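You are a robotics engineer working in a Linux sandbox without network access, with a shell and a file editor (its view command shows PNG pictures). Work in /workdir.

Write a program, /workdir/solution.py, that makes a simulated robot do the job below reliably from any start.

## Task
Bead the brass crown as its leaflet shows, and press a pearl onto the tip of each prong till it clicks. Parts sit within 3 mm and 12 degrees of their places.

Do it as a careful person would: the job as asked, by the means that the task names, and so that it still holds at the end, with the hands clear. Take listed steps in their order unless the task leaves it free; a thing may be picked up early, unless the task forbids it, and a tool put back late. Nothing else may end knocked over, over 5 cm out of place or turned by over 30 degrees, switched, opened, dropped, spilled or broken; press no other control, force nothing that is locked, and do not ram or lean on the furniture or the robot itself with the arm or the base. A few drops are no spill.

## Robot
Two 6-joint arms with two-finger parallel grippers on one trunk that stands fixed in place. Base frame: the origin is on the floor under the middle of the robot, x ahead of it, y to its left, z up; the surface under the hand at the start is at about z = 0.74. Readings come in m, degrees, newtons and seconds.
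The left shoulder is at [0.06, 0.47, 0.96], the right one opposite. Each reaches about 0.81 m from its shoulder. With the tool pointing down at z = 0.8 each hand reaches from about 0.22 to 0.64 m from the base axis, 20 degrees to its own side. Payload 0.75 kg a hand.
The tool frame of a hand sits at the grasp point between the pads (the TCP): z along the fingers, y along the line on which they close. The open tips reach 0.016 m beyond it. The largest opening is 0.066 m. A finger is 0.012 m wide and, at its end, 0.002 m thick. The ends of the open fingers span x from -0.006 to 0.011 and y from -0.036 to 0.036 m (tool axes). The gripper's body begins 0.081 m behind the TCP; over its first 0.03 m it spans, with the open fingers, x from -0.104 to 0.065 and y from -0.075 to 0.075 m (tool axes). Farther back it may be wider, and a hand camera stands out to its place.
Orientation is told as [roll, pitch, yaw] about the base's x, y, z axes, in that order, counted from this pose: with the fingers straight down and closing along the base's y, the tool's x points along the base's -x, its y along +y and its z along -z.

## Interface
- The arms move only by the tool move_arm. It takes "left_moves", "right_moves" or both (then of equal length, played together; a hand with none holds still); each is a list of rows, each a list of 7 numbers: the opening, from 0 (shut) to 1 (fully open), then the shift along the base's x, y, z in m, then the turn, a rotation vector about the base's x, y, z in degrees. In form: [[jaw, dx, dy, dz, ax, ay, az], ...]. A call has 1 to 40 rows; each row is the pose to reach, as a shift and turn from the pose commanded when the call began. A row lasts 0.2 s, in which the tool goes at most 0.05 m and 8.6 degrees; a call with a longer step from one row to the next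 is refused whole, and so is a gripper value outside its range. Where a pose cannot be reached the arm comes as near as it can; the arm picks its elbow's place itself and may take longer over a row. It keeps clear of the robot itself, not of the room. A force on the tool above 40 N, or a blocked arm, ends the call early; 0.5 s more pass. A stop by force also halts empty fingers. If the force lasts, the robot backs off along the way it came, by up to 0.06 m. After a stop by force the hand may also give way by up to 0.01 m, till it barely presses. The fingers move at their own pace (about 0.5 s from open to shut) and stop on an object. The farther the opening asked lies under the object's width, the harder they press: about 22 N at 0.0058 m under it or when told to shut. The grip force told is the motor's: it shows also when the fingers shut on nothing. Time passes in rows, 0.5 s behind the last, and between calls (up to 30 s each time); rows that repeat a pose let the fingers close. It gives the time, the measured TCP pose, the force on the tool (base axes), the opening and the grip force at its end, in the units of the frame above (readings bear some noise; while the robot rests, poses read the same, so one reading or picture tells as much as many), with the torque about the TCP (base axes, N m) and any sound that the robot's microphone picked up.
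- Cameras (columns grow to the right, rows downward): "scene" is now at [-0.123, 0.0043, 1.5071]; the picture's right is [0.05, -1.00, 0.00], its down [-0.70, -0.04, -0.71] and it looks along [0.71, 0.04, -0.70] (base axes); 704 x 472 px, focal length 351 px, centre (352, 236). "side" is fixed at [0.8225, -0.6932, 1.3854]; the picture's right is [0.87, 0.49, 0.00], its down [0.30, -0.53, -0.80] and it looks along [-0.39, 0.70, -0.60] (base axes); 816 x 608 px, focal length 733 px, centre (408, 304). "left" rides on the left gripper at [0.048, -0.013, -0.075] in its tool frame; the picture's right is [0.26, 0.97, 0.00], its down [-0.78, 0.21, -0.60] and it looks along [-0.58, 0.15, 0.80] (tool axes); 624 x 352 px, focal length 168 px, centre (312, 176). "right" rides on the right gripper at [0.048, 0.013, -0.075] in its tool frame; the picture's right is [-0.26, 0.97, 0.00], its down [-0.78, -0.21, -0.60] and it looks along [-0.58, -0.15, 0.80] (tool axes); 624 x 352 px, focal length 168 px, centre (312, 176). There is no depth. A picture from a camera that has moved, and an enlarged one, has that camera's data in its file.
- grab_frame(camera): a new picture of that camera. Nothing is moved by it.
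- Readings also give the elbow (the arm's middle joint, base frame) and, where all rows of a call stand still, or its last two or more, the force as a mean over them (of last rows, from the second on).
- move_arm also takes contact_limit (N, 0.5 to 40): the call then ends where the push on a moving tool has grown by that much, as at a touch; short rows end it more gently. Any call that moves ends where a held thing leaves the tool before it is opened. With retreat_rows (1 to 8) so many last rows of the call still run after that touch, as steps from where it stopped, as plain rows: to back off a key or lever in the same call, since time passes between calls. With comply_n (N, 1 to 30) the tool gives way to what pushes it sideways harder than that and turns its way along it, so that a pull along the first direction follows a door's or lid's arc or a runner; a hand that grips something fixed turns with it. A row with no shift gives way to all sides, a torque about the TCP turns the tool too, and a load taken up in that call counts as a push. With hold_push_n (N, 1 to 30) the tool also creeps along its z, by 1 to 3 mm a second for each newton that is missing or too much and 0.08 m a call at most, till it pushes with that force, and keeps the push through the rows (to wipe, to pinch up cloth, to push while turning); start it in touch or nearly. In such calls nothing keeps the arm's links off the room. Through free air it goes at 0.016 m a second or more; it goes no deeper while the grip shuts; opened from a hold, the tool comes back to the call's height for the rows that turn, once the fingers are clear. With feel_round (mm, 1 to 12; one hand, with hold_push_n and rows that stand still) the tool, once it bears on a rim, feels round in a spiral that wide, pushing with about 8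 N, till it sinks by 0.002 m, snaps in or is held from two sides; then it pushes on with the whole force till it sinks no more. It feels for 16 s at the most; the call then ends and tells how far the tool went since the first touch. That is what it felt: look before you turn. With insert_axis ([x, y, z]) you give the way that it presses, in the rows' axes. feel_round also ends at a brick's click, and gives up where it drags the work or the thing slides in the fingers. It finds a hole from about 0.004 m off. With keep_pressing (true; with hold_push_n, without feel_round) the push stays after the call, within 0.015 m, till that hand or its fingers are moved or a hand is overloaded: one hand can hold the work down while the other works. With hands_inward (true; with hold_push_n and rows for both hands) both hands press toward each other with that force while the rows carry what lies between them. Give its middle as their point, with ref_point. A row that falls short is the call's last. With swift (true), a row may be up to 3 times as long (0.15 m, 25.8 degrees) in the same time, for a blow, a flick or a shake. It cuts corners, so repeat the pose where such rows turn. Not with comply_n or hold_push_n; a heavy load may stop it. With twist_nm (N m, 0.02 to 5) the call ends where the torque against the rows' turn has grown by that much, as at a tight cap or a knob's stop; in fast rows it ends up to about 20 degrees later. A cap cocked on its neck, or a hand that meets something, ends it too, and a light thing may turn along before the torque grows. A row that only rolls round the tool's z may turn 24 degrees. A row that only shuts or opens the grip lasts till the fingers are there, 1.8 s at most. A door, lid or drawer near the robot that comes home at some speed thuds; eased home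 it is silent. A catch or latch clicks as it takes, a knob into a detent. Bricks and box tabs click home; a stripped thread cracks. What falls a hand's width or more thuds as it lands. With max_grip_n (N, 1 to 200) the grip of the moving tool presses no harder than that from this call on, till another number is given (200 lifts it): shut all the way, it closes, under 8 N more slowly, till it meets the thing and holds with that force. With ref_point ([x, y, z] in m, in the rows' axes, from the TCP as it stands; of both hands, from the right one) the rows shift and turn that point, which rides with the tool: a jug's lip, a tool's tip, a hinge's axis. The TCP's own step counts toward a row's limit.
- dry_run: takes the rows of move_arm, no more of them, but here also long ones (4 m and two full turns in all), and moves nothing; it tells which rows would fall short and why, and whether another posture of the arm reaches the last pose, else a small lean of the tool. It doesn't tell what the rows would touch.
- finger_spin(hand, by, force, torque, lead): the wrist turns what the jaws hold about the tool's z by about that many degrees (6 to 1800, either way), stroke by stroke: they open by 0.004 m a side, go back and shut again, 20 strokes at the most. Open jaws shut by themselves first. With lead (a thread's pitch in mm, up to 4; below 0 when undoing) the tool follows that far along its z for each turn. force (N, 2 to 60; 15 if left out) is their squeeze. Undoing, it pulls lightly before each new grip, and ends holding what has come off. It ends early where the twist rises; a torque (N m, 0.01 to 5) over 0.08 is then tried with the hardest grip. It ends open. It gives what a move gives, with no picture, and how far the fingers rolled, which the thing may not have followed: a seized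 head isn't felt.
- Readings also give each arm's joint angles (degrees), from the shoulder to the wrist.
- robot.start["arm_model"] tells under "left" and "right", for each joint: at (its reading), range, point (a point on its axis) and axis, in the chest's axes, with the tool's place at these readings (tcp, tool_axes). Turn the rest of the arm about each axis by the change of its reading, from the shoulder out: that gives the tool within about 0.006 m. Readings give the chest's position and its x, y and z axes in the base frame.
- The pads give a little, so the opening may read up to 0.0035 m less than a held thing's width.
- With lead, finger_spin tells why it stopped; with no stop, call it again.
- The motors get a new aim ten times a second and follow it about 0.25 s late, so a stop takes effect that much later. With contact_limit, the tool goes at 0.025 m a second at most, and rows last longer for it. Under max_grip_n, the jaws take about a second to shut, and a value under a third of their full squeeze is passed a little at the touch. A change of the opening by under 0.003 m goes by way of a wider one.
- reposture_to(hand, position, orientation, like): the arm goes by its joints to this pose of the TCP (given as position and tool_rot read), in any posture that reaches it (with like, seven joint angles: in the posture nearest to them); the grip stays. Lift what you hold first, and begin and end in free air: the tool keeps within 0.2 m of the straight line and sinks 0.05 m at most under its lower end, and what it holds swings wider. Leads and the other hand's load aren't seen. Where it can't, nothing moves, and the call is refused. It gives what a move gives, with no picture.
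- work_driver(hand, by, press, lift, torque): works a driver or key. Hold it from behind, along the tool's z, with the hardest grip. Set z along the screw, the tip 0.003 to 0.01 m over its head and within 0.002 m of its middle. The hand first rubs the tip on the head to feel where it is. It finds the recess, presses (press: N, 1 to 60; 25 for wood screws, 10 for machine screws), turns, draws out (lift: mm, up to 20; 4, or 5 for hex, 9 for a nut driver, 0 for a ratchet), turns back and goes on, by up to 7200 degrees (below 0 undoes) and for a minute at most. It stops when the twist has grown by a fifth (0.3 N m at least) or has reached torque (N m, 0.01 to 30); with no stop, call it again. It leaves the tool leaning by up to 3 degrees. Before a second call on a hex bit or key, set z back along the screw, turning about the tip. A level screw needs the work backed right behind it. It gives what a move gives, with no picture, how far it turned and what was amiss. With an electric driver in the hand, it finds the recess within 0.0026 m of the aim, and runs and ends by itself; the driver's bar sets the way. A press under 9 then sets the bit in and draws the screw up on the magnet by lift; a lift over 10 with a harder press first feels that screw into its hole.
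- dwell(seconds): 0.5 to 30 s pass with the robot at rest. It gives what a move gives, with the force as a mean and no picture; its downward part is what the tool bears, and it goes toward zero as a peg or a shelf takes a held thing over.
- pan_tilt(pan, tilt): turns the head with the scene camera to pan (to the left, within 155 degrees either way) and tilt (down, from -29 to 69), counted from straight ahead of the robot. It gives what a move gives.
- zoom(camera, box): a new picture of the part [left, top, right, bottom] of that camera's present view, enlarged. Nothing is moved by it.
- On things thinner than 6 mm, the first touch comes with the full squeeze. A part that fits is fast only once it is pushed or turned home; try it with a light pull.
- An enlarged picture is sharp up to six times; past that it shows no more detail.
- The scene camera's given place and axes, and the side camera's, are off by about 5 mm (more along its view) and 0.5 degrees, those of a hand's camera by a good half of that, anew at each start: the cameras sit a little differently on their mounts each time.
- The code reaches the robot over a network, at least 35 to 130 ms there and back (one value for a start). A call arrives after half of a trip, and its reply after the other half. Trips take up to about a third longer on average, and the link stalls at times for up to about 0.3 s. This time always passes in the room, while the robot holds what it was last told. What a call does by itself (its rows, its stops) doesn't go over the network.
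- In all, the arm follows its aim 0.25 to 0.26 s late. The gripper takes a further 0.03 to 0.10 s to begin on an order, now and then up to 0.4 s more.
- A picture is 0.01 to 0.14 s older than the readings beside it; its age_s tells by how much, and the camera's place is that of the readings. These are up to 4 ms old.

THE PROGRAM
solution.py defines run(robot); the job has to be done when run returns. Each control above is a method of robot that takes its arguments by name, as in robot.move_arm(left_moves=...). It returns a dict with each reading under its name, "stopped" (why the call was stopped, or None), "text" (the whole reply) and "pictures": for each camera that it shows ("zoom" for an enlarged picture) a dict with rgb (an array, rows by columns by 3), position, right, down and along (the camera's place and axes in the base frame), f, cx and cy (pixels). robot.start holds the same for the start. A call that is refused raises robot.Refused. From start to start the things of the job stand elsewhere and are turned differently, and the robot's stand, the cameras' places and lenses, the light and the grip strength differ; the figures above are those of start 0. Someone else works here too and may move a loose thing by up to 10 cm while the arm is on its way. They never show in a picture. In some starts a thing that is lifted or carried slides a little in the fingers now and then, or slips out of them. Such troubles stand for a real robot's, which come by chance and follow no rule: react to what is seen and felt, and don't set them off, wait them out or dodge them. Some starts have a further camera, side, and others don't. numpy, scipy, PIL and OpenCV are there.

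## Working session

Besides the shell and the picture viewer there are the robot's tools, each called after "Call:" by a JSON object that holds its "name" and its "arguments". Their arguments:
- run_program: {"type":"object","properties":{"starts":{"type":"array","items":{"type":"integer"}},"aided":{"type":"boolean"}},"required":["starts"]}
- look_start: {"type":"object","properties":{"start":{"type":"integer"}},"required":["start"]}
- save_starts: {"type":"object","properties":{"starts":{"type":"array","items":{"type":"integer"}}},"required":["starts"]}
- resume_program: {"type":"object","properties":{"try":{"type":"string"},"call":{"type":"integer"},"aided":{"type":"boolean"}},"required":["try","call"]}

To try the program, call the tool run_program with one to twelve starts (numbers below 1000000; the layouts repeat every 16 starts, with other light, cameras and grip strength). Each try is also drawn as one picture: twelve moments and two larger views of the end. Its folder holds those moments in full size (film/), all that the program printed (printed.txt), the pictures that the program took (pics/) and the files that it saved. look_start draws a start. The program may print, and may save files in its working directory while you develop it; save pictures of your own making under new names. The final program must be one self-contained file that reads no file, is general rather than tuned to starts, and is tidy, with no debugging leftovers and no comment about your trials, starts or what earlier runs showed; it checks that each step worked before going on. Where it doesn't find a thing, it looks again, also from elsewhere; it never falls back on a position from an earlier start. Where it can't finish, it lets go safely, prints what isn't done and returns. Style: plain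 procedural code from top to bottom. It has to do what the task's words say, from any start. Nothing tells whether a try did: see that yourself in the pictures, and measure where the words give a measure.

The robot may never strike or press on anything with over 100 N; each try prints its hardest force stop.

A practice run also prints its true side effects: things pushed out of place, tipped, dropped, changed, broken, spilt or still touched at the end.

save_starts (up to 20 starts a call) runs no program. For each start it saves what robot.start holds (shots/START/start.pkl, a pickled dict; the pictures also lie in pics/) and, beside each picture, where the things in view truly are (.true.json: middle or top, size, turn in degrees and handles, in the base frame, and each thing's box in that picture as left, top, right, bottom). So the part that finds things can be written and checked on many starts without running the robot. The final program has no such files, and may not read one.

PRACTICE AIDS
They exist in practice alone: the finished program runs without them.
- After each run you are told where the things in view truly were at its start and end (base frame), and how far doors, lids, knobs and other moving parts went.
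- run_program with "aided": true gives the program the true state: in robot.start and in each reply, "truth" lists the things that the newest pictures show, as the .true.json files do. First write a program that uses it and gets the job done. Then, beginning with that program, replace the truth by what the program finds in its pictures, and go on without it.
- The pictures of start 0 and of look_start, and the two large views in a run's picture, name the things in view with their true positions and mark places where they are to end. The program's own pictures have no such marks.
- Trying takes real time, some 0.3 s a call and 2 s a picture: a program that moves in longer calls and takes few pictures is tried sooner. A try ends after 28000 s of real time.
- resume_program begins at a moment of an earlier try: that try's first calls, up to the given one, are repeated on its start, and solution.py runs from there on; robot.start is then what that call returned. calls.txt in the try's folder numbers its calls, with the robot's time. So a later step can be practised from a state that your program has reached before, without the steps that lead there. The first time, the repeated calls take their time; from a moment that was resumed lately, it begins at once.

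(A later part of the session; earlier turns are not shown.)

```bash
cd /workdir && ls -la . src runs && cat src/p0_head.py src/p1_arm.py
```

```text
.:
total 1000496
drwxr-xr-x  7 agent agent      4096 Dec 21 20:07 .
drwxr-xr-x 22 root  root       4096 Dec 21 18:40 ..
-rw-r--r--  1 agent agent      1489 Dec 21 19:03 an1.py
-rw-r--r--  1 agent agent       681 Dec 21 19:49 an10.py
-rw-r--r--  1 agent agent       758 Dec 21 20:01 an11.py
-rw-r--r--  1 agent agent      1997 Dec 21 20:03 an12.py
-rw-r--r--  1 agent agent       662 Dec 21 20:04 an13.py
-rw-r--r--  1 agent agent      1274 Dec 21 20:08 an14.py
-rw-r--r--  1 agent agent       562 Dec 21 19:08 an2.py
-rw-r--r--  1 agent agent      2844 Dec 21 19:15 an3.py
-rw-r--r--  1 agent agent      1508 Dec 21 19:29 an4.py
-rw-r--r--  1 agent agent      1248 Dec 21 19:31 an5.py
-rw-r--r--  1 agent agent      1625 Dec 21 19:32 an6.py
-rw-r--r--  1 agent agent      1587 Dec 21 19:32 an7.py
-rw-r--r--  1 agent agent      2763 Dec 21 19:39 an8.py
-rw-r--r--  1 agent agent       920 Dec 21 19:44 an9.py
-rw-r--r--  1 agent agent  30387584 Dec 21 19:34 ba.pkl
-rw-r--r--  1 agent agent  30388107 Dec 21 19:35 ba2.pkl
-rw-r--r--  1 agent agent     11701 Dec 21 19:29 band.pkl
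-rw-r--r--  1 agent agent      1328 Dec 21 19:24 body.py
-rw-r--r--  1 agent agent       494 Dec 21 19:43 build.py
-rw-r--r--  1 agent agent      2490 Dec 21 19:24 exp.py
-rw-r--r--  1 agent agent      1958 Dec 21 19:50 expA.py
-rw-r--r--  1 agent agent       988 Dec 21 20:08 expB.py
-rw-r--r--  1 agent agent      2566 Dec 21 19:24 kin.py
-rw-r--r--  1 agent agent     26956 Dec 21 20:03 lib.py
-rw-r--r--  1 agent agent       623 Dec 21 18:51 mont.py
-rw-r--r--  1 agent agent 963466531 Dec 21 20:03 parts.pkl
drwxr-xr-x  2 agent agent      4096 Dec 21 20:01 pics
-rw-r--r--  1 agent agent      1019 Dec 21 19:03 plot.py
-rw-r--r--  1 agent agent     50748 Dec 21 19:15 pnp.pkl
drwxr-xr-x 34 agent agent      4096 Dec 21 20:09 runs
drwxr-xr-x 18 agent agent      4096 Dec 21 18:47 shots
-rw-r--r--  1 agent agent     28972 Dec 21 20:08 solution.py
drwxr-xr-x  2 agent agent      4096 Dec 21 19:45 src
drwxr-xr-x  3 agent agent      4096 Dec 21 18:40 start0
-rw-r--r--  1 agent agent       936 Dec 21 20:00 tools.py
-rw-r--r--  1 agent agent      6023 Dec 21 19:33 vis0.py

runs:
total 136
drwxr-xr-x 34 agent agent 4096 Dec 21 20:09 .
drwxr-xr-x  7 agent agent 4096 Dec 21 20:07 ..
drwxr-xr-x  4 agent agent 4096 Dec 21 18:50 002_start0
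drwxr-xr-x  4 agent agent 4096 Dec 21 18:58 003_start0
drwxr-xr-x  4 agent agent 4096 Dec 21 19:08 004_start0
drwxr-xr-x  4 agent agent 4096 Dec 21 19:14 005_start0
drwxr-xr-x  4 agent agent 4096 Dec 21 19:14 005_start1
drwxr-xr-x  4 agent agent 4096 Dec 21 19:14 005_start13
drwxr-xr-x  4 agent agent 4096 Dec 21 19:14 005_start6
drwxr-xr-x  4 agent agent 4096 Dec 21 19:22 006_start0
drwxr-xr-x  4 agent agent 4096 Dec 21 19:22 006_start2
drwxr-xr-x  4 agent agent 4096 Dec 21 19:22 006_start3
drwxr-xr-x  4 agent agent 4096 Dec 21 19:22 006_start5
drwxr-xr-x  4 agent agent 4096 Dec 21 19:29 007_start0
drwxr-xr-x  4 agent agent 4096 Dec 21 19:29 007_start3
drwxr-xr-x  4 agent agent 4096 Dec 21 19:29 007_start5
drwxr-xr-x  4 agent agent 4096 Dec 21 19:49 008_start0
drwxr-xr-x  4 agent agent 4096 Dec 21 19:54 009_start1
drwxr-xr-x  4 agent agent 4096 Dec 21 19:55 009_start2
drwxr-xr-x  4 agent agent 4096 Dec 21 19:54 009_start3
drwxr-xr-x  4 agent agent 4096 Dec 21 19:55 009_start4
drwxr-xr-x  4 agent agent 4096 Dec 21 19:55 009_start5
drwxr-xr-x  4 agent agent 4096 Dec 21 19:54 009_start6
drwxr-xr-x  4 agent agent 4096 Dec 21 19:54 009_start7
drwxr-xr-x  4 agent agent 4096 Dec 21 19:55 009_start8
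drwxr-xr-x  4 agent agent 4096 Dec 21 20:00 010_start10
drwxr-xr-x  4 agent agent 4096 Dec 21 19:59 010_start11
drwxr-xr-x  4 agent agent 4096 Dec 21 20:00 010_start12
drwxr-xr-x  4 agent agent 4096 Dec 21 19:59 010_start13
drwxr-xr-x  4 agent agent 4096 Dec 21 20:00 010_start14
drwxr-xr-x  4 agent agent 4096 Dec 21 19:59 010_start15
drwxr-xr-x  4 agent agent 4096 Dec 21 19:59 010_start9
drwxr-xr-x  4 agent agent 4096 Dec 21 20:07 011_start0
drwxr-xr-x  4 agent agent 4096 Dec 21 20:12 012_start0

src:
total 48
drwxr-xr-x 2 agent agent  4096 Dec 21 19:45 .
drwxr-xr-x 7 agent agent  4096 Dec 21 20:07 ..
-rw-r--r-- 1 agent agent  1050 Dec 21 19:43 dev.py
-rw-r--r-- 1 agent agent  1994 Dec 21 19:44 p0_head.py
-rw-r--r-- 1 agent agent 10025 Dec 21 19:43 p1_arm.py
-rw-r--r-- 1 agent agent 13329 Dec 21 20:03 p2_vision.py
-rw-r--r-- 1 agent agent  1584 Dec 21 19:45 p3_setup.py
"""Thread the crown's beads onto its prongs and press a pearl onto each tip.

Lengths are in metres and joint angles in degrees. A hand's "toe" is the point midway between
the lowest corners of its two fingertips.
"""
import itertools

import cv2
import numpy as np
from scipy.spatial.transform import Rotation

UP = np.array([0.0, 0.0, 1.0])
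TABLE = 0.74

# The arms and grippers
SIDES = {"left": 1, "right": -1}
TOOL_DOWN = np.diag([-1.0, 1.0, -1.0])
WRIST_TO_TOOL = np.array([[0.0, 0.0, 1.0], [0.0, 1.0, 0.0], [-1.0, 0.0, 0.0]])
JOINT_AXES = (2, 1, 1, 0, 1, 0)
LINKS = np.array([[0, 0, 0], [0.05955, 0, 0.3], [0.3, 0, 0], [0, 0, 0], [0, 0, 0], [0.19974, 0, 0]])
JOINT_LOW = np.array([-170, -100, 6, -170, -100, -170])
JOINT_HIGH = np.array([170, 67, 174, 170, 120, 170])
STOP_SCATTER = np.array([0.08, 0.08, 0.15, 0.2, 0.13])
LEAST_STEP = np.array([0.2, 0.2, 0.4, 0.25, 0.15])
FULL_GAP = 0.066
TOE = np.array([0.0071, 0.0, 0.0159])
FINGER = np.array([[-0.2, 1.5, 0.4], [0, 0, 0], [-9.8, 0, 0], [8.2, 18.4, -39.6], [-28.5, 5.3, -40],
                   [12, 5.3, -40]]) / 1000

# The crown, in its own axes: x away from the tall prong, z up from the tops of the cups
CUP_HEIGHT = 0.040
RING = 0.076
PRONG_ANGLES = np.radians(180 + 27 * np.arange(-3, 4))
CUPS = RING * np.c_[np.cos(PRONG_ANGLES), np.sin(PRONG_ANGLES), np.zeros(7)]
PRONG_LENGTHS = np.array([23, 23, 27, 53, 27, 23, 23]) / 1000

# The parts: their radius at heights above their underside, in millimetres
PROFILES = {
    "blue": ([0, 1, 3, 5, 7.5, 10, 12, 14, 15], [4.0, 5.3, 6.8, 7.5, 7.8, 7.5, 6.8, 5.3, 4.0]),
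    "green": ([0, 1, 3, 5, 7.5, 10, 12, 14, 15], [4.0, 5.3, 6.8, 7.5, 7.8, 7.5, 6.8, 5.3, 4.0]),
    "red": ([0, 1.3, 3.8, 6.3, 9.5, 12.7, 15.2, 17.7, 19], [4.5, 6.2, 8.0, 8.9, 9.3, 8.9, 8.0, 6.2, 4.5]),
    "yellow": ([0, 0.7, 2.2, 3.7, 5.5, 7.3, 8.8, 10.3, 11], [4.5, 5.8, 7.3, 8.0, 8.3, 8.0, 7.3, 5.8, 4.5]),
    "pearl": ([0, 1, 3, 6, 9, 11, 12.5, 13.5, 14], [5.3, 6.2, 7.4, 8.0, 7.4, 6.2, 4.7, 2.8, 0.5]),
}

# ---------------------------------------------------------------- geometry

def unit(v):
    return v / np.linalg.norm(v, axis=-1, keepdims=True)


def turn(axis, angle):
    """Rotation by an angle in radians about coordinate axis 0, 1 or 2."""
    i, j = (axis + 1) % 3, (axis + 2) % 3
    matrix = np.eye(3)
    matrix[i, i] = matrix[j, j] = np.cos(angle)
    matrix[j, i] = np.sin(angle)
    matrix[i, j] = -matrix[j, i]
    return matrix


def spin(vector):
    return Rotation.from_rotvec(vector).as_matrix()


def spin_between(start, end):
    return Rotation.from_matrix(end @ start.T).as_rotvec()


def leaning(heading, tilt):
    """Axes of a hand that points down, leaning by tilt toward a compass heading."""
    return turn(2, np.radians(heading)) @ turn(1, -np.radians(tilt)) @ TOOL_DOWN


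def shoulder(arm):
    return np.array([0.06, 0.47 * arm["side"], 0.96])


def bearing(arm, point):
    offset = point - shoulder(arm)
    return np.degrees(np.arctan2(offset[1], offset[0]))


def chain(arm, joints):
    """TCP position, tool axes and Jacobian (per degree) in a posture."""
    signs = np.where(np.array(JOINT_AXES) == 1, 1, -arm["side"])
    angles = np.radians(signs * joints - [0, 0, 90, 0, 0, 0])
    point, axes, pivots, hinges = shoulder(arm), np.eye(3), [], []
    for axis, sign, angle, link in zip(JOINT_AXES, signs, angles, LINKS):
        pivots.append(point)
        hinges.append(sign * axes[:, axis])
        axes = axes @ turn(axis, angle)
        point = point + axes @ link
    jacobian = np.hstack([np.cross(hinges, point - np.array(pivots)), hinges]).T
    return point, axes @ WRIST_TO_TOOL, np.radians(jacobian)


def hand_pose(arm, joints):
    """Where the toe is, and the hand's axes, after calibration."""
    point, axes, _ = chain(arm, joints)
    return point + axes @ arm["toe"], axes @ arm["twist"]


def posture(arm, toe, axes):
    """Joint angles that give the hand this pose, or None where it is out of reach."""
    tool = axes @ arm["twist"].T
    wrist = toe - tool @ (arm["toe"] + LINKS[5, 0] * UP) - shoulder(arm)
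    out, span = np.hypot(*wrist[:2]), np.linalg.norm(wrist)
    upper, fore = np.linalg.norm(LINKS[1]), LINKS[2, 0]
    if not 0.15 < span < upper + fore - 0.008:
        return None
    rise = np.arctan2(wrist[2], out) + np.arccos((upper**2 + span**2 - fore**2) / (2 * upper * span))
    lift = np.arctan2(LINKS[1, 2], LINKS[1, 0]) - rise
    droop = -np.arctan2(wrist[2] - upper * np.sin(rise), out - upper * np.cos(rise))
    swing = np.arctan2(wrist[1], wrist[0])
    rest = (turn(2, swing) @ turn(1, droop)).T @ tool @ WRIST_TO_TOOL.T
    roll = (np.arctan2(rest[1, 0], -rest[2, 0]) + np.pi / 2) % np.pi - np.pi / 2
    rest = turn(0, -roll) @ rest
    pitch = np.arctan2(-rest[2, 0], rest[0, 0])
    twirl = np.arctan2(-rest[1, 2], rest[1, 1])
    side = arm["side"]
    joints = np.degrees([-side * swing, lift, droop - lift + np.pi / 2, -side * roll, pitch, -side * twirl])
    return joints if np.all((joints > JOINT_LOW) & (joints < JOINT_HIGH)) else None


def posture_near(arm, joints, toe, axes):
    """The posture next to the given one that brings the toe to a point, about in these axes."""
    weights = np.array([1000, 1000, 1000, 60, 60, 60])
    start = joints
    for _ in range(8):
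        now, now_axes = hand_pose(arm, joints)
        error = np.r_[toe - now, spin_between(now_axes, axes)] * weights
        rows = np.vstack([chain(arm, joints)[2] * weights[:, None], 0.06 * np.eye(6)])
        joints = joints + np.linalg.lstsq(rows, np.r_[error, 0.06 * (start - joints)], rcond=None)[0]
    return joints


def shifted(arm, joints, shift):
    toe, axes = hand_pose(arm, joints)
    return posture_near(arm, joints, toe + shift, axes)


# ---------------------------------------------------------------- moving the soft arms

def read_pose(reply, name):
    axes = Rotation.from_euler("xyz", reply[name + "_tool_rot"], degrees=True).as_matrix()
    return np.array(reply[name + "_position"]), axes @ TOOL_DOWN


def take_readings(cell, reply):
    """Store a reply's readings; the coarse joint angles are sharpened by the finer pose."""
    weights = np.r_[[12000] * 3, [1150] * 3]
    for name, arm in cell["arms"].items():
        if name + "_position" not in reply:
            continue
        joints = np.delete(reply[name + "_joint angles"], 2)
        point, axes = read_pose(reply, name)
        now, now_axes, jacobian = chain(arm, joints)
        error = np.r_[point - now, spin_between(now_axes, axes)] * weights
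        rows = np.vstack([jacobian * weights[:, None], 33 * np.eye(6)])
        arm["now"] = joints + np.linalg.lstsq(rows, np.r_[error, np.zeros(6)], rcond=None)[0]
        arm["gap"] = reply[name + "_finger_gap"]
    cell["reply"] = reply


def lead(arm, joints, way):
    """How far a command must lie off a posture to bear the weight and beat friction one way."""
    point, _, jacobian = chain(arm, joints)
    far = (np.hypot(*(point - shoulder(arm))[:2]) - 0.35) / 0.33
    sag = -np.degrees(jacobian[2]) * [0, 0, 1.17, 1.5, 1.5, 0] + [0, 0.5 + 0.85 * far, 0, 0, 0, 0]
    band = np.array([0.17, 0.5 + 0.5 * far, 0.4, 0.3, 0.2, 0.25])
    return band * way - sag


def anchor(cell, arm, joints):
    """Go to a posture by the joints, so that the arm's command is known exactly again."""
    aim = joints + lead(arm, joints, 0)
    point, axes, _ = chain(arm, aim)
    angles = Rotation.from_matrix(axes @ TOOL_DOWN).as_euler("xyz", degrees=True)
    take_readings(cell, cell["robot"].reposture_to(
        hand=arm["name"], position=point.tolist(), orientation=angles.tolist(),
        like=np.insert(aim, 2, 0).tolist()))
    arm["aim"] = aim


def play(cell, arm, aims, jaw=None):
    """Send joint commands as rows. Tells whether all of them were played."""
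    arm["jaw"] = arm["jaw"] if jaw is None else jaw
    for first in range(0, len(aims), 40):
        start, start_axes, _ = chain(arm, arm["aim"])
        rows = []
        for aim in aims[first:first + 40]:
            point, axes, _ = chain(arm, aim)
            rows.append(np.r_[arm["jaw"], point - start, np.degrees(spin_between(start_axes, axes))].tolist())
        before = arm["now"], arm["aim"]  #dbg
        reply = cell["robot"].move_arm(**{arm["name"] + "_moves": rows})
        take_readings(cell, reply)
        arm["aim"] = aim
        note("play", hand=arm["name"], before=before, aims=aims[first:first + 40], now=arm["now"])  #dbg
        if reply["stopped"] or "out of reach" in reply["text"]:
            print("stopped:", reply["stopped"], reply["text"][:300])  #dbg
            anchor(cell, arm, arm["now"])
            return False
    if abs(arm["now"][3] - arm["aim"][3]) > 2.5:
        print("wrist drift", arm["now"], arm["aim"])  #dbg
        anchor(cell, arm, arm["now"])
    return True


def stretch(arm, start, end, pace):
    """Postures along a smooth joint move, about one pace of the hand apart."""
    (a, a_axes), (b, b_axes) = hand_pose(arm, start), hand_pose(arm, end)
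    length = max(np.linalg.norm(b - a) / pace, np.linalg.norm(spin_between(a_axes, b_axes)) / 0.08,
                 np.abs(end - start).max() / 9, abs(end[0] - start[0]) / 2.4)
    steps = np.linspace(0, 1, int(1.15 * length) + 3)
    steps = np.sin(np.pi / 2 * steps)**2
    path = start + np.outer(steps, end - start)
    # The forearm and the hand don't turn against each other while the wrist is straight.
    bent = np.minimum(np.abs(path[1:, 4]), np.abs(path[:-1, 4])).clip(0.01, 8)**2
    bent = np.r_[0, np.cumsum(bent * np.diff(steps))]
    late = (bent / bent[-1] - steps) * (end[3] - start[3])
    return path + np.outer(late, [0, 0, 0, 1, 0, -1])


def move(cell, arm, goals, jaw=None, pace=0.025):
    """Lead the measured joints through these postures."""
    aims, start = [], arm["now"]
    for goal in goals:
        way = np.sign(goal - start) * (np.abs(goal - start) > 0.02)
        aims += [joints + lead(arm, joints, way) for joints in stretch(arm, start, goal, pace)]
        start = goal
    return play(cell, arm, aims, jaw)


def set_jaw(cell, arm, jaw, rows=3):
    """Open or shut the fingers while every joint rests in the middle of its friction."""
    return play(cell, arm, [arm["now"] + lead(arm, arm["now"], 0)] * rows, jaw)


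def nudge(arm, error, measure):
    """The joint step that best removes an error of the toe, given how joints stick and scatter."""
    jacobian = chain(arm, arm["now"])[2][:, :5]
    effect = np.vstack([measure @ jacobian[:3], 14 * jacobian[3:]])
    wanted = np.r_[measure @ error, np.zeros(3)]
    best, best_cost = np.zeros(5), wanted @ wanted
    for used in itertools.product((False, True), repeat=5):
        used = np.array(used)
        if not used.any():
            continue
        step = np.zeros(5)
        step[used] = np.linalg.lstsq(effect[:, used], wanted, rcond=None)[0]
        real = np.sign(step) * np.maximum(np.abs(step), LEAST_STEP)
        cost = np.sum((effect @ real - wanted)**2) + np.sum((effect * STOP_SCATTER * used)**2)
        if cost < best_cost:
            best, best_cost = step, cost
    if not best.any():
        best = np.linalg.lstsq(effect, wanted, rcond=None)[0]
    return np.r_[best, 0]


def settle(cell, arm, toe, directions, slack, tries=8):
    """Nudge the toe to a point till it is within the slack along each of three directions."""
    measure = directions / np.array(slack)[:, None]
    for attempt in range(tries + 1):
        error = toe - hand_pose(arm, arm["now"])[0]
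        note("settle", hand=arm["name"], attempt=attempt, error=directions @ error, slack=slack)  #dbg
        if np.abs(measure @ error).max() <= 1:
            return True
        if attempt == tries or not move(cell, arm, [arm["now"] + nudge(arm, error, measure)]):
            return False


def hand_directions(arm):
    """Rows: level and ahead of the hand, level and along its closing line, and up."""
    across = unit(hand_pose(arm, arm["now"])[1][:, 1] * [1, 1, 0])
    return np.array([np.cross(across, UP), across, UP])
```

```bash
cd /workdir && cat src/p2_vision.py src/p3_setup.py src/dev.py build.py
```

```text
# ---------------------------------------------------------------- pictures

def picture_axes(picture):
    u, _, v = np.linalg.svd(np.array([picture["right"], picture["down"], picture["along"]]).T)
    return u @ v


def camera(cell, name):
    """The calibrated pose and the lens of a camera as it stands now."""
    if name == "scene":
        return dict(cell["head"])
    arm = cell["arms"][name]
    point, axes, _ = chain(arm, arm["now"])
    return dict(arm["optics"], eye=point + axes @ arm["eye"], axes=axes @ arm["lens"])


def project(view, points):
    local = (points - view["eye"]) @ view["axes"]
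    return view["f"] * local[..., :2] / np.maximum(local[..., 2:], 1e-3) + view["centre"]


def pixels_per_mm(view, points):
    return view["f"] / np.maximum((points - view["eye"]) @ view["axes"][:, 2], 1e-3) / 1000


def onto_level(view, pixels, height):
    """Where the rays through these pixels meet a level plane."""
    flat = (pixels - view["centre"]) / view["f"]
    rays = np.concatenate([flat, np.ones_like(flat[..., :1])], axis=-1) @ view["axes"].T
    return view["eye"] + rays * (height - view["eye"][2]) / np.minimum(rays[..., 2:], -1e-3)


def snap(cell, name, points, margin):
    """An enlarged picture that shows these points with a margin around them."""
    whole = camera(cell, name)
    points = np.reshape(points, (-1, 3))
    pixels, pad = project(whole, points), 1000 * margin * pixels_per_mm(whole, points)[:, None]
    low, high, size = (pixels - pad).min(0), (pixels + pad).max(0), 2 * whole["centre"]
    span = size * np.clip(((high - low) / size).max(), 1 / 6, 1)
    low = np.clip((low + high - span) / 2, 0, size - span)
    reply = cell["robot"].zoom(camera=name, box=np.r_[low, low + span].tolist())
    take_readings(cell, reply)
    picture = reply["pictures"]["zoom"]
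    view = dict(camera(cell, name), rgb=picture["rgb"], f=picture["f"],
                centre=np.array([picture["cx"], picture["cy"]]))
    note("snap", name=name, view=dict(view), truth=reply.get("truth"), arm=dict(cell["arms"].get(name, {})), n=cell["robot"].n)  #dbg
    return prepared(view)


def ramp(values, low, high):
    return np.clip((values - low) / (high - low), 0, 1)


def prepared(view):
    """Add a smoothed picture, and maps of how much each pixel looks like each colour."""
    smooth = cv2.GaussianBlur(view["rgb"].astype(np.float32), (0, 0), 0.7)
    hue, sat, val = cv2.split(cv2.cvtColor(smooth / 255, cv2.COLOR_RGB2HSV))

    def tint(middle, half, soft):
        return ramp(-np.abs((hue - middle + 180) % 360 - 180), -half - soft, -half)

    view["smooth"] = smooth
    view["hidden"] = np.zeros(hue.shape, np.float32)
    view["maps"] = {
        "brass": np.maximum(tint(49, 13, 6) * ramp(sat + 0.25 * ramp(val, 0.9, 1), 0.27, 0.42),
                            tint(55, 15, 10) * ramp(val, 0.96, 0.99)),
        "red": tint(354, 14, 10) * ramp(sat, 0.2, 0.55),
        "green": tint(142, 26, 14) * ramp(sat, 0.2, 0.5),
        "blue": tint(222, 15, 12) * ramp(sat, 0.25, 0.62),
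        "yellow": tint(52, 10, 8) * ramp(sat, 0.2, 0.55),
        "white": ramp(-sat, -0.36, -0.2) * ramp(val, 0.3, 0.45),
        "finger": ramp(-val, -0.55, -0.4) * ramp(-sat, -0.4, -0.25),
        "pearl": (smooth * np.float32([1, 1.05, 1.2])).min(2) / 25,
    }
    return view


def sample(image, pixels):
    pixels = (pixels - 0.5).astype(np.float32)
    return cv2.remap(image, pixels[..., 0], pixels[..., 1], cv2.INTER_LINEAR, borderMode=cv2.BORDER_REPLICATE)


def in_sight(view, pixels):
    height, width = view["hidden"].shape
    inside = np.all((pixels > 3) & (pixels < [width - 3, height - 3]), axis=-1)
    return inside & (sample(view["hidden"], pixels[None])[0] < 0.1)


def hide(view, body):
    """Mark the pixels of a convex body, so that no other outline is sought there."""
    hull = cv2.convexHull(project(view, body).clip(-5000, 5000).astype(np.int32))
    cv2.fillConvexPoly(view["hidden"], hull, 1.0)
    cv2.polylines(view["hidden"], [hull], True, 1.0, 7)


# ---------------------------------------------------------------- models and their outlines

def silhouette(view, body, pose, count):
    """Points along the outline of a convex body, and their outward normals in the picture."""
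    pixels = project(view, body @ pose[0].T + pose[1])
    ring = cv2.convexHull(pixels.astype(np.float32), returnPoints=False)[:, 0]
    ring = np.r_[ring, ring[0]]
    sides = np.diff(pixels[ring], axis=0)
    run = np.r_[0, np.cumsum(np.linalg.norm(sides, axis=1))]
    marks = (np.arange(count) + 0.5) / count * run[-1]
    points = np.column_stack([np.interp(marks, run, body[ring, k]) for k in range(3)])
    return points, unit(sides[np.searchsorted(run, marks) - 1][:, ::-1] * [1, -1])


def part_body(kind):
    """Points on a part's surface, counted from the middle of its underside."""
    heights, radii = np.array(PROFILES[kind]) / 1000
    angles = np.radians(np.arange(0, 360, 10))
    return np.column_stack([np.outer(radii, np.cos(angles)).ravel(), np.outer(radii, np.sin(angles)).ravel(),
                            np.repeat(heights, len(angles))])


def part_height(kind):
    return PROFILES[kind][0][-1] / 1000


def part_radius(kind):
    return max(PROFILES[kind][1]) / 1000


def part_outline(view, pose, kind):
    points, normals = silhouette(view, part_body(kind), pose, 72)
    return points, normals, np.full(len(points), kind)


def finger_bodies(gap):
    return [(FINGER + [0, gap / 2, 0]) * [1, side, 1] for side in (1, -1)]


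def finger_outline(view, pose, gap):
    points, normals = map(np.vstack, zip(*[silhouette(view, body, pose, 220) for body in finger_bodies(gap)]))
    near = points[:, 2] > -0.016
    return points[near], normals[near], np.full(near.sum(), "finger")


def crown_outline(view, pose, _=None):
    """Points on the edges of the crown's gems, band, cups and prongs."""
    eye = (view["eye"] - pose[1]) @ pose[0]
    pieces = []

    def add(points, outward, across, colour):
        pieces.append((points, outward, np.cross(outward, across), np.full(len(points), colour)))

    circle = np.radians(np.arange(0, 360, 30))
    for gem in range(72):
        out = -np.array([np.cos(np.radians(5 * gem)), np.sin(np.radians(5 * gem)), 0])
        middle = 0.07586 * out - 0.01494 * UP
        sight = unit(eye - middle)
        if sight @ out > 0.35:
            side = unit(np.cross(sight, UP))
            rim = np.outer(np.cos(circle), side) + np.outer(np.sin(circle), np.cross(sight, side))
            foot = 0.985 * unit(rim - np.outer(rim @ out, out)) + 0.172 * out
            edge = np.where((rim @ out > 0.172)[:, None], rim, foot)
            add(middle + 0.00215 * edge, rim, sight, ("red", "white", "green", "white")[gem % 4])
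    angles = np.radians(np.arange(0, 360, 2.5))
    out = np.c_[np.cos(angles), np.sin(angles), 0 * angles]
    out = out[np.abs(angles[:, None] - PRONG_ANGLES).min(1) > 0.13]
    facing = (unit((eye - RING * out)[:, :2]) * out[:, :2]).sum(1)
    add(0.07536 * out[facing > 0.3] - 0.0029 * UP, -out[facing > 0.3], UP, "brass")
    add(0.07623 * out[facing < -0.15] - 0.0029 * UP, out[facing < -0.15], UP, "brass")
    for cup, length in zip(CUPS, PRONG_LENGTHS):
        sight = unit(eye - cup)
        side = unit(np.cross(sight, UP))
        shaft = cup + np.outer(np.arange(0.007, length - 0.002, 0.0017), UP)
        for sign in (1, -1):
            add(shaft + sign * 0.0012 * side, np.tile(sign * side, (len(shaft), 1)), sight, "brass")
        add(np.tile(cup + (length - 0.00015) * UP, (2, 1)), np.tile(UP, (2, 1)), sight, "brass")
        arc = np.radians([-70, -55, -40, 40, 55, 70])
        rim = np.outer(np.cos(arc), np.cross(side, UP)) + np.outer(np.sin(arc), side)
        add(cup + 0.00575 * rim, rim, UP, "brass")
    points, outward, along, colours = map(np.concatenate, zip(*pieces))

    def in_picture(direction):
        return np.subtract(*project(view, np.array([points + 1e-4 * direction, points]) @ pose[0].T + pose[1]))

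    normals = unit(in_picture(along)[:, ::-1] * [1, -1])
    return points, normals * np.sign((normals * in_picture(outward)).sum(1))[:, None], colours


# ---------------------------------------------------------------- fitting models to pictures

def slide(view, outline, detail, pose, reach):
    """Slide a model across the picture to where most of its edges show. Gives pose and share."""
    points, normals, colours = outline(view, pose, detail)
    points = points @ pose[0].T + pose[1]
    scale = np.median(pixels_per_mm(view, points))
    step = max(1, round(0.5 * scale))
    span = int(1000 * reach * scale / step)
    height, width = np.array(view["hidden"].shape) // step
    spots = (project(view, points) // step).astype(int) + span
    usable = np.all((spots >= 0) & (spots < [width + 2 * span, height + 2 * span]), axis=1)
    sectors = np.round(np.arctan2(normals[:, 1], normals[:, 0]) / np.radians(45)) % 8
    grid = np.dstack(np.meshgrid(np.arange(width), np.arange(height))) + 0.5

    def small(image):
        return cv2.resize(image[:height * step, :width * step], (width, height), interpolation=cv2.INTER_AREA)

    scores = np.zeros((2 * span + 1, 2 * span + 1), np.float32)
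    for colour, sector in sorted(set(zip(colours[usable], sectors[usable]))):
        likeness = small(view["maps"][colour])
        across = max(1.2, 0.8 * scale / step) * turn(2, np.radians(45 * sector))[:2, 0]
        falls = np.clip(sample(likeness, grid - across) - sample(likeness, grid + across), 0, 1)
        falls = cv2.GaussianBlur(falls * (1 - small(view["hidden"])), (0, 0), 0.8)
        falls = np.pad(falls, 2 * span)
        for column, row in spots[usable & (colours == colour) & (sectors == sector)]:
            scores += falls[row:row + 2 * span + 1, column:column + 2 * span + 1]
    row, column = np.unravel_index(scores.argmax(), scores.shape)
    shift = np.array([column - span, row - span, 0]) * step / scale / 1000
    return (pose[0], pose[1] + view["axes"] @ shift), scores.max() / len(points)


def find_edges(view, pixels, normals, colours, reach, scale):
    """Seek each outline point's edge along its normal. Gives the edges and which were found."""
    offsets = np.arange(-max(2, round(reach * scale)), max(2, round(reach * scale)) + 0.01, 0.5)

    def along(image, shift, chosen=slice(None)):
        return sample(image, pixels[chosen, None] + normals[chosen, None] * (offsets[:, None] + shift))

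    contrast = np.linalg.norm(along(view["smooth"], 0.5) - along(view["smooth"], -0.5), axis=2)
    fall = np.zeros_like(contrast)
    for colour in set(colours):
        likeness, chosen = view["maps"][colour], colours == colour
        for depth in (max(2, 0.3 * scale), max(3, 0.7 * scale)):
            fall[chosen] += (along(likeness, -depth, chosen) - along(likeness, depth, chosen)) / 2
    scores = contrast * ramp(fall, 0.15, 0.5) * np.exp(-0.5 * (offsets / (offsets[-1] + 1))**2)
    each = np.arange(len(pixels))
    window = np.clip(scores.argmax(1), 2, len(offsets) - 3)[:, None] + np.arange(-2, 3)
    peak = np.clip(window[each, contrast[each[:, None], window].argmax(1)], 1, len(offsets) - 2)
    before, top, after = (contrast[each, peak + k] for k in (-1, 0, 1))
    between = np.clip(0.5 * (before - after) / np.minimum(before - 2 * top + after, -1e-6), -1, 1)
    edges = pixels + normals * (offsets[peak] + 0.5 * between)[:, None]
    return edges, (scores.max(1) > 3) & (top >= before) & (top >= after) & in_sight(view, edges)


def fit(view, outline, detail, pose, free_turn, reaches=(2.5, 1.8, 1.2, 0.8, 0.6)):
    """Draw a model onto the edges next to it, seeking them within so many millimetres.

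    free_turn (degrees) is about how far it may turn. Gives the pose, the number of outline
    points that lie on an edge, and the number that are in sight.
    """
    first = pose
    for reach in reaches:
        points, normals, colours = outline(view, pose, detail)
        placed = points @ pose[0].T + pose[1]
        pixels, scale = project(view, placed), np.median(pixels_per_mm(view, placed))
        edges, found = find_edges(view, pixels, normals, colours, reach, scale)
        if found.sum() < 12:
            return pose, 0, len(points)
        middle = placed[found].mean(0)
        turned = spin_between(first[0], pose[0])

        def misfit(x):
            moved = (placed[found] - middle) @ spin(x[:3]).T + middle + x[3:]
            return np.r_[((project(view, moved) - edges[found]) * normals[found]).sum(1), 50 * x[3:]]

        x, noise = np.zeros(6), max(0.45, 0.2 * reach * scale)
        slopes = np.column_stack([misfit(d) - misfit(x) for d in 1e-6 * np.eye(6)]) / 1e-6
        hold = np.eye(3, 6) / np.radians(free_turn)
        for _ in range(6):
            errors = misfit(x)
            weights = 1 / np.sqrt(1 + (errors / noise)**2)
            x = x - np.linalg.lstsq(np.vstack([slopes * weights[:, None], hold]),
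                                    np.r_[errors * weights, hold[:, :3] @ (x[:3] + turned)], rcond=None)[0]
        pose = spin(x[:3]) @ pose[0], spin(x[:3]) @ (pose[1] - middle) + middle + x[3:]
    good = np.abs(misfit(x)[:-3]) < max(1.0, 0.15 * scale)
    view["fit"] = dict(pixels=pixels, edges=edges[found], good=good, errors=misfit(x)[:-3])  #dbg
    return pose, int(good.sum()), int(in_sight(view, pixels).sum())


# ---------------------------------------------------------------- getting ready

def optics(picture):
    return dict(f=picture["f"], centre=np.array([picture["cx"], picture["cy"]]))


def new_arm(start, name):
    point, axes = read_pose(start, name)
    picture = start["pictures"][name]
    return dict(name=name, side=SIDES[name], jaw=1.0, toe=TOE, twist=np.eye(3), optics=optics(picture),
                eye=axes.T @ (picture["position"] - point), lens=axes.T @ picture_axes(picture))


def rest_posture(arm):
    return posture(arm, np.array([0.3, 0.47 * arm["side"], 0.95]), leaning(0, 5))


def aim_head(cell):
    cell["robot"].pan_tilt(pan=0, tilt=48)
    picture = cell["robot"].grab_frame(camera="scene")["pictures"]["scene"]
    cell["head"] = dict(optics(picture), eye=np.array(picture["position"]), axes=picture_axes(picture))


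def calibrate_fingers(cell, arm):
    """Find where the fingertips truly are in the hand's own picture."""
    toe, axes = hand_pose(arm, arm["now"])
    view = snap(cell, arm["name"], [toe + side * 0.034 * axes[:, 1] for side in (1, -1)], 0.016)
    point, tool, _ = chain(arm, arm["now"])
    pose, _ = slide(view, finger_outline, arm["gap"], (tool @ arm["twist"], point + tool @ arm["toe"]), 0.012)
    pose, good, seen = fit(view, finger_outline, arm["gap"], pose, 0.2, (4, 2.5, 1.5, 1, 0.6, 0.4))
    print("fingers", arm["name"], good, seen, tool.T @ (pose[1] - point) - TOE)  #dbg
    if good < max(50, 0.5 * seen):
        return False
    arm["toe"], arm["twist"] = tool.T @ (pose[1] - point), tool.T @ pose[0]
    return True


import pickle as _pk, time as _tm, traceback as _tb
_LOG = []
def note(tag, **kw): _LOG.append(dict(tag=tag, **kw))
class _W:
    def __init__(s, r): s._r = r; s.start = r.start; s.Refused = r.Refused; s.n = 0; s.truth = r.start.get('truth')
    def __getattr__(s, k):
        f = getattr(s._r, k)
        def g(**kw):
            t = _tm.time(); r = f(**kw); s.n += 1
            if r.get('truth') is not None: s.truth = r['truth']
            d = {a: b for a, b in r.items() if a != 'pictures'}
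            d['pictures'] = {a: {x: y for x, y in b.items() if x != 'rgb'} for a, b in (r.get('pictures') or {}).items()}
            _LOG.append(dict(tag='call', n=s.n, name=k, kw=kw, r=d, wall=_tm.time() - t))
            return r
        return g
_run = run
def run(robot):
    np.set_printoptions(suppress=True, precision=4, linewidth=200)
    t = _tm.time()
    try: _run(_W(robot))
    except Exception: print(_tb.format_exc())
    finally: _pk.dump(_LOG, open('log.pkl', 'wb')); print('wall %.0f cpu %.0f' % (_tm.time() - t, _tm.process_time()))
import sys,glob
# usage: build.py dev|final [extra body]
mode=sys.argv[1]
s=''.join(open(f).read() for f in sorted(glob.glob('/workdir/src/p*.py')))
if mode=='final':
    s=''.join(l for l in s.splitlines(True) if '#dbg' not in l)
    s=s.rstrip('\n')+'\n'
else:
    for f in sys.argv[2:]: s+='\n'+open(f).read()
    if mode=='dev': s+='\n'+open('/workdir/src/dev.py').read()
    else: s+='\ndef note(*a,**k): pass\n'
open('/workdir/'+('lib.py' if mode=='lib' else 'solution.py'),'w').write(s)
```

```bash
cd /workdir && cat tools.py expA.py expB.py mont.py; cat an3.py | head -80
```

```text
from lib import *
import pickle,json
from mont import mont
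np.set_printoptions(suppress=True,precision=4,linewidth=200)
def load(f): return pickle.load(open(f if f.endswith('.pkl') else f'/workdir/runs/{f}/log.pkl','rb'))
def old(p): return prepared(dict(rgb=p['rgb'],f=p['f'],centre=np.array([p['cx'],p['cy']]),eye=np.array(p['position']),axes=picture_axes(p)))
def draw(view,im=None,k=2):
    if im is None: im=cv2.resize(view['rgb'][...,::-1],None,fx=k,fy=k,interpolation=cv2.INTER_CUBIC)
    d=view.pop('fit',None)
    if d:
        for p in d['pixels']:
            if np.abs(p).max()<5000: cv2.circle(im,tuple((p*k).astype(int)),1,(255,0,0),-1)
        for p,g in zip(d['edges'],d['good']): cv2.circle(im,tuple((p*k).astype(int)),1,(255,0,255) if g else (0,0,0),-1)
    return im
A=['008_start0']+[f'009_start{k}' for k in range(1,9)]+[f'010_start{k}' for k in range(9,16)]
def snaps(L): return [e for e in L if e['tag']=='snap']
def run(robot):
    cell=dict(robot=robot,arms={n:new_arm(robot.start,n) for n in SIDES})
    take_readings(cell,robot.start)
    for arm in cell['arms'].values(): anchor(cell,arm,rest_posture(arm))
    aim_head(cell);truth=robot.truth;note('truth',truth=truth)
    for y in(.38,0,-.38): snap(cell,'scene',[[.28,y-.2,.74],[.28,y+.2,.74],[.78,y-.2,.76],[.78,y+.2,.76]],0)
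    v=snap(cell,'scene',[[.57,.0,.77]],.17)
    snap(cell,'scene',[[.72,0,.88]],.16)
    best=max((slide(v,crown_outline,None,(turn(2,np.radians(a)),np.array([.57,0,.78])),.13) for a in range(-24,25,4)),key=lambda x:x[1])
    crown,g,n=fit(v,crown_outline,None,best[0],3);c=onto_level(v,project(v,crown[1]),.78);pass
    note('crown',pose=crown,c=c)
    for arm in cell['arms'].values():
        calibrate_fingers(cell,arm)
        d=unit((c-shoulder(arm))*[1,1,0]);p=c-d*.09+UP*.075
        q=posture(arm,p,leaning(bearing(arm,p),35));move(cell,arm,[q])
        snap(cell,arm['name'],c+RING*np.c_[np.cos(np.arange(12)*.52),np.sin(np.arange(12)*.52),np.zeros(12)],.02)
        set_jaw(cell,arm,.5)
        done=['blue','red'] if robot.start['left_position'][0]*1e4%2<1 else ['green'];k=0
        for t in truth:
            kind=t['name'].split()[0];p=np.array(t['centre']);p[2]=t['foot_top_z'][0]+.03
            if kind not in PROFILES or kind in done or np.linalg.norm((p-c)[:2])<.14 or k>=(4 if arm['side']>0 else 2): continue
            ax=leaning(bearing(arm,p),38);q=posture(arm,p,ax)
            if q is None or ((p-c)[:2]@d[:2]>0 ): continue
            if kind!='pearl': done.append(kind)
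            k+=1
            up=lambda q:shifted(arm,q,UP*(.88-hand_pose(arm,q)[0][2]))
            move(cell,arm,[up(arm['now']),up(q),q])
            settle(cell,arm,p,hand_directions(arm),(.001,.0005,.001))
            snap(cell,arm['name'],t['centre'],.022);note('part',t=t)
        move(cell,arm,[shifted(arm,arm['now'],UP*(.88-hand_pose(arm,arm['now'])[0][2])),rest_posture(arm)])
def run(robot):
    cell=dict(robot=robot,arms={n:new_arm(robot.start,n) for n in SIDES})
    take_readings(cell,robot.start)
    for arm in cell['arms'].values(): anchor(cell,arm,rest_posture(arm))
    arm=cell['arms']['left'];rng=np.random.default_rng(0)
    set_jaw(cell,arm,.5)
    for what,p,look in(('bead',np.array([.465,.237,.775]),np.array([.465,.237,.747])),('crown',np.array([.525,.0,.825]),np.array([.525,.0,.79]))):
        q=posture(arm,p,leaning(bearing(arm,p),50 if what=='bead' else 40))
        up=lambda q:shifted(arm,q,UP*(.88-hand_pose(arm,q)[0][2]))
        move(cell,arm,[up(arm['now']),up(q),q])
        for k in range(12):
            move(cell,arm,[q+np.array([0,0,0,.5,.4,0])*rng.choice([-1,1],6)])
            a=arm['now'];snap(cell,'left',look,.022 if what=='bead' else .035)
            take_readings(cell,robot.dwell(seconds=.5));b=arm['now']
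            take_readings(cell,robot.dwell(seconds=.5));note('rec',what=what,a=a,b=b,c=arm['now'],aim=arm['aim'])
import sys,cv2,numpy as np
def mont(files,out,cols=2,scale=1.0):
    ims=[cv2.imread(f) if isinstance(f,str) else f for f in files]
    if scale!=1: ims=[cv2.resize(i,None,fx=scale,fy=scale,interpolation=cv2.INTER_AREA if scale<1 else cv2.INTER_CUBIC) for i in ims]
    h=max(i.shape[0] for i in ims);w=max(i.shape[1] for i in ims)
    rows=(len(ims)+cols-1)//cols
    M=np.zeros((rows*h,cols*w,3),np.uint8)
    for k,i in enumerate(ims): M[k//cols*h:k//cols*h+i.shape[0],k%cols*w:k%cols*w+i.shape[1]]=i
    cv2.imwrite(out,M)
if __name__=='__main__':
    mont(sys.argv[4:],sys.argv[1],int(sys.argv[2]),float(sys.argv[3]))
from kin import *
import pickle,cv2,sys
from scipy.optimize import least_squares
np.set_printoptions(suppress=True,precision=2,linewidth=200)
def camR(p):
    R=np.array([p['right'],p['down'],p['along']]).T; u,s,v=np.linalg.svd(R); return u@v
def masks(rgb):
    hsv=cv2.cvtColor(rgb,cv2.COLOR_RGB2HSV).astype(int);H,S,V=hsv[...,0]*2,hsv[...,1],hsv[...,2]
    return {'red':((H<12)|(H>340))&(S>120)&(V>50),'green':(H>115)&(H<165)&(S>105)&(V>35),'blue':(H>205)&(H<235)&(S>125)&(V>50),'yellow':(H>42)&(H<64)&(S>100)&(V>110),'pearl':(S<45)&(V>0.9*np.maximum(200,0))&((H<75)|(S<12))}
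def blobs(p):
    out=[]
    for k,m in masks(p['rgb']).items():
        cs,_=cv2.findContours(m.astype(np.uint8),cv2.RETR_EXTERNAL,cv2.CHAIN_APPROX_NONE)
        for c in cs:
            hl=cv2.convexHull(c);a=cv2.contourArea(hl)
            if a<12 or cv2.contourArea(c)<0.8*a: continue
            if c[:,0,0].min()<1 or c[:,0,1].min()<1 or c[:,0,0].max()>m.shape[1]-2 or c[:,0,1].max()>m.shape[0]-2: continue
            d=np.c_[(c[:,0,0]+.5-p['cx'])/p['f'],(c[:,0,1]+.5-p['cy'])/p['f'],np.ones(len(c))];d/=np.linalg.norm(d,axis=1)[:,None]
            n=np.linalg.lstsq(d,np.ones(len(d)),rcond=None)[0]; ax=n/np.linalg.norm(n); ang=np.arccos(np.clip(d@ax,-1,1))
            if ang.std()>0.16*ang.mean(): continue
            out.append((k,ax,ang.mean()+.5/p['f']))
    return out
def match(e):
    p=e['pic'];B=blobs(p);R=camR(p);pairs=[]
    for t in e['truth']:
        c=(np.array(t['centre'])-p['position'])@R;D=np.linalg.norm(c)
        for k,ax,a in B:
            if k==t['name'].split()[0] and np.arccos(ax@c/D)<0.2 and 0.75<a*D/(t['size'][1]/2)<1.3: pairs.append((np.array(t['centre']),ax))
    return pairs
def pnp(p,pairs):
    X=np.array([a for a,b in pairs]);U=np.array([b for a,b in pairs])
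    def res(x):
        R=Rot.from_rotvec(x[3:]).as_matrix()@camR(p);c=(X-p['position']-x[:3])@R
        return np.r_[(c/np.linalg.norm(c,axis=1)[:,None]-U).ravel(),x[:3]*0.02]
    x=np.zeros(6)
    for fs in (0.05,0.015,0.004): s=least_squares(res,x,loss='cauchy',f_scale=fs);x=s.x
    r=np.linalg.norm(s.fun[:-3].reshape(-1,3),axis=1)
    return x,r
if __name__=='__main__':
  D={}
  for st in (0,1,6,13):
    L=pickle.load(open(f'runs/005_start{st}/log.pkl','rb'))
    for e in L:
        if 'pic' in e and e['tag']=='full':
            p=e['pic'];pairs=match(e)
            if len(pairs)<4: continue
            x,r=pnp(p,pairs);h=e['cam']
            if (r<0.008).sum()<4: continue
            Rt=pose(e['state'],h)[1]
            q=joints(e['state'],h);Ra=Rz(np.radians(q[0])*(-1 if h=='left' else 1))
            D.setdefault((st,h),[]).append((q,[pp for pp,rr in zip(pairs,r) if rr<0.008]))
            if st in(0,6):print(st,h,(r<0.008).sum(),'dp(u,v,w)',x[:3]@Ra*1000,'dr',np.degrees(x[3:])@Ra,np.round(q))
  pickle.dump(D,open('pnp.pkl','wb'))
```

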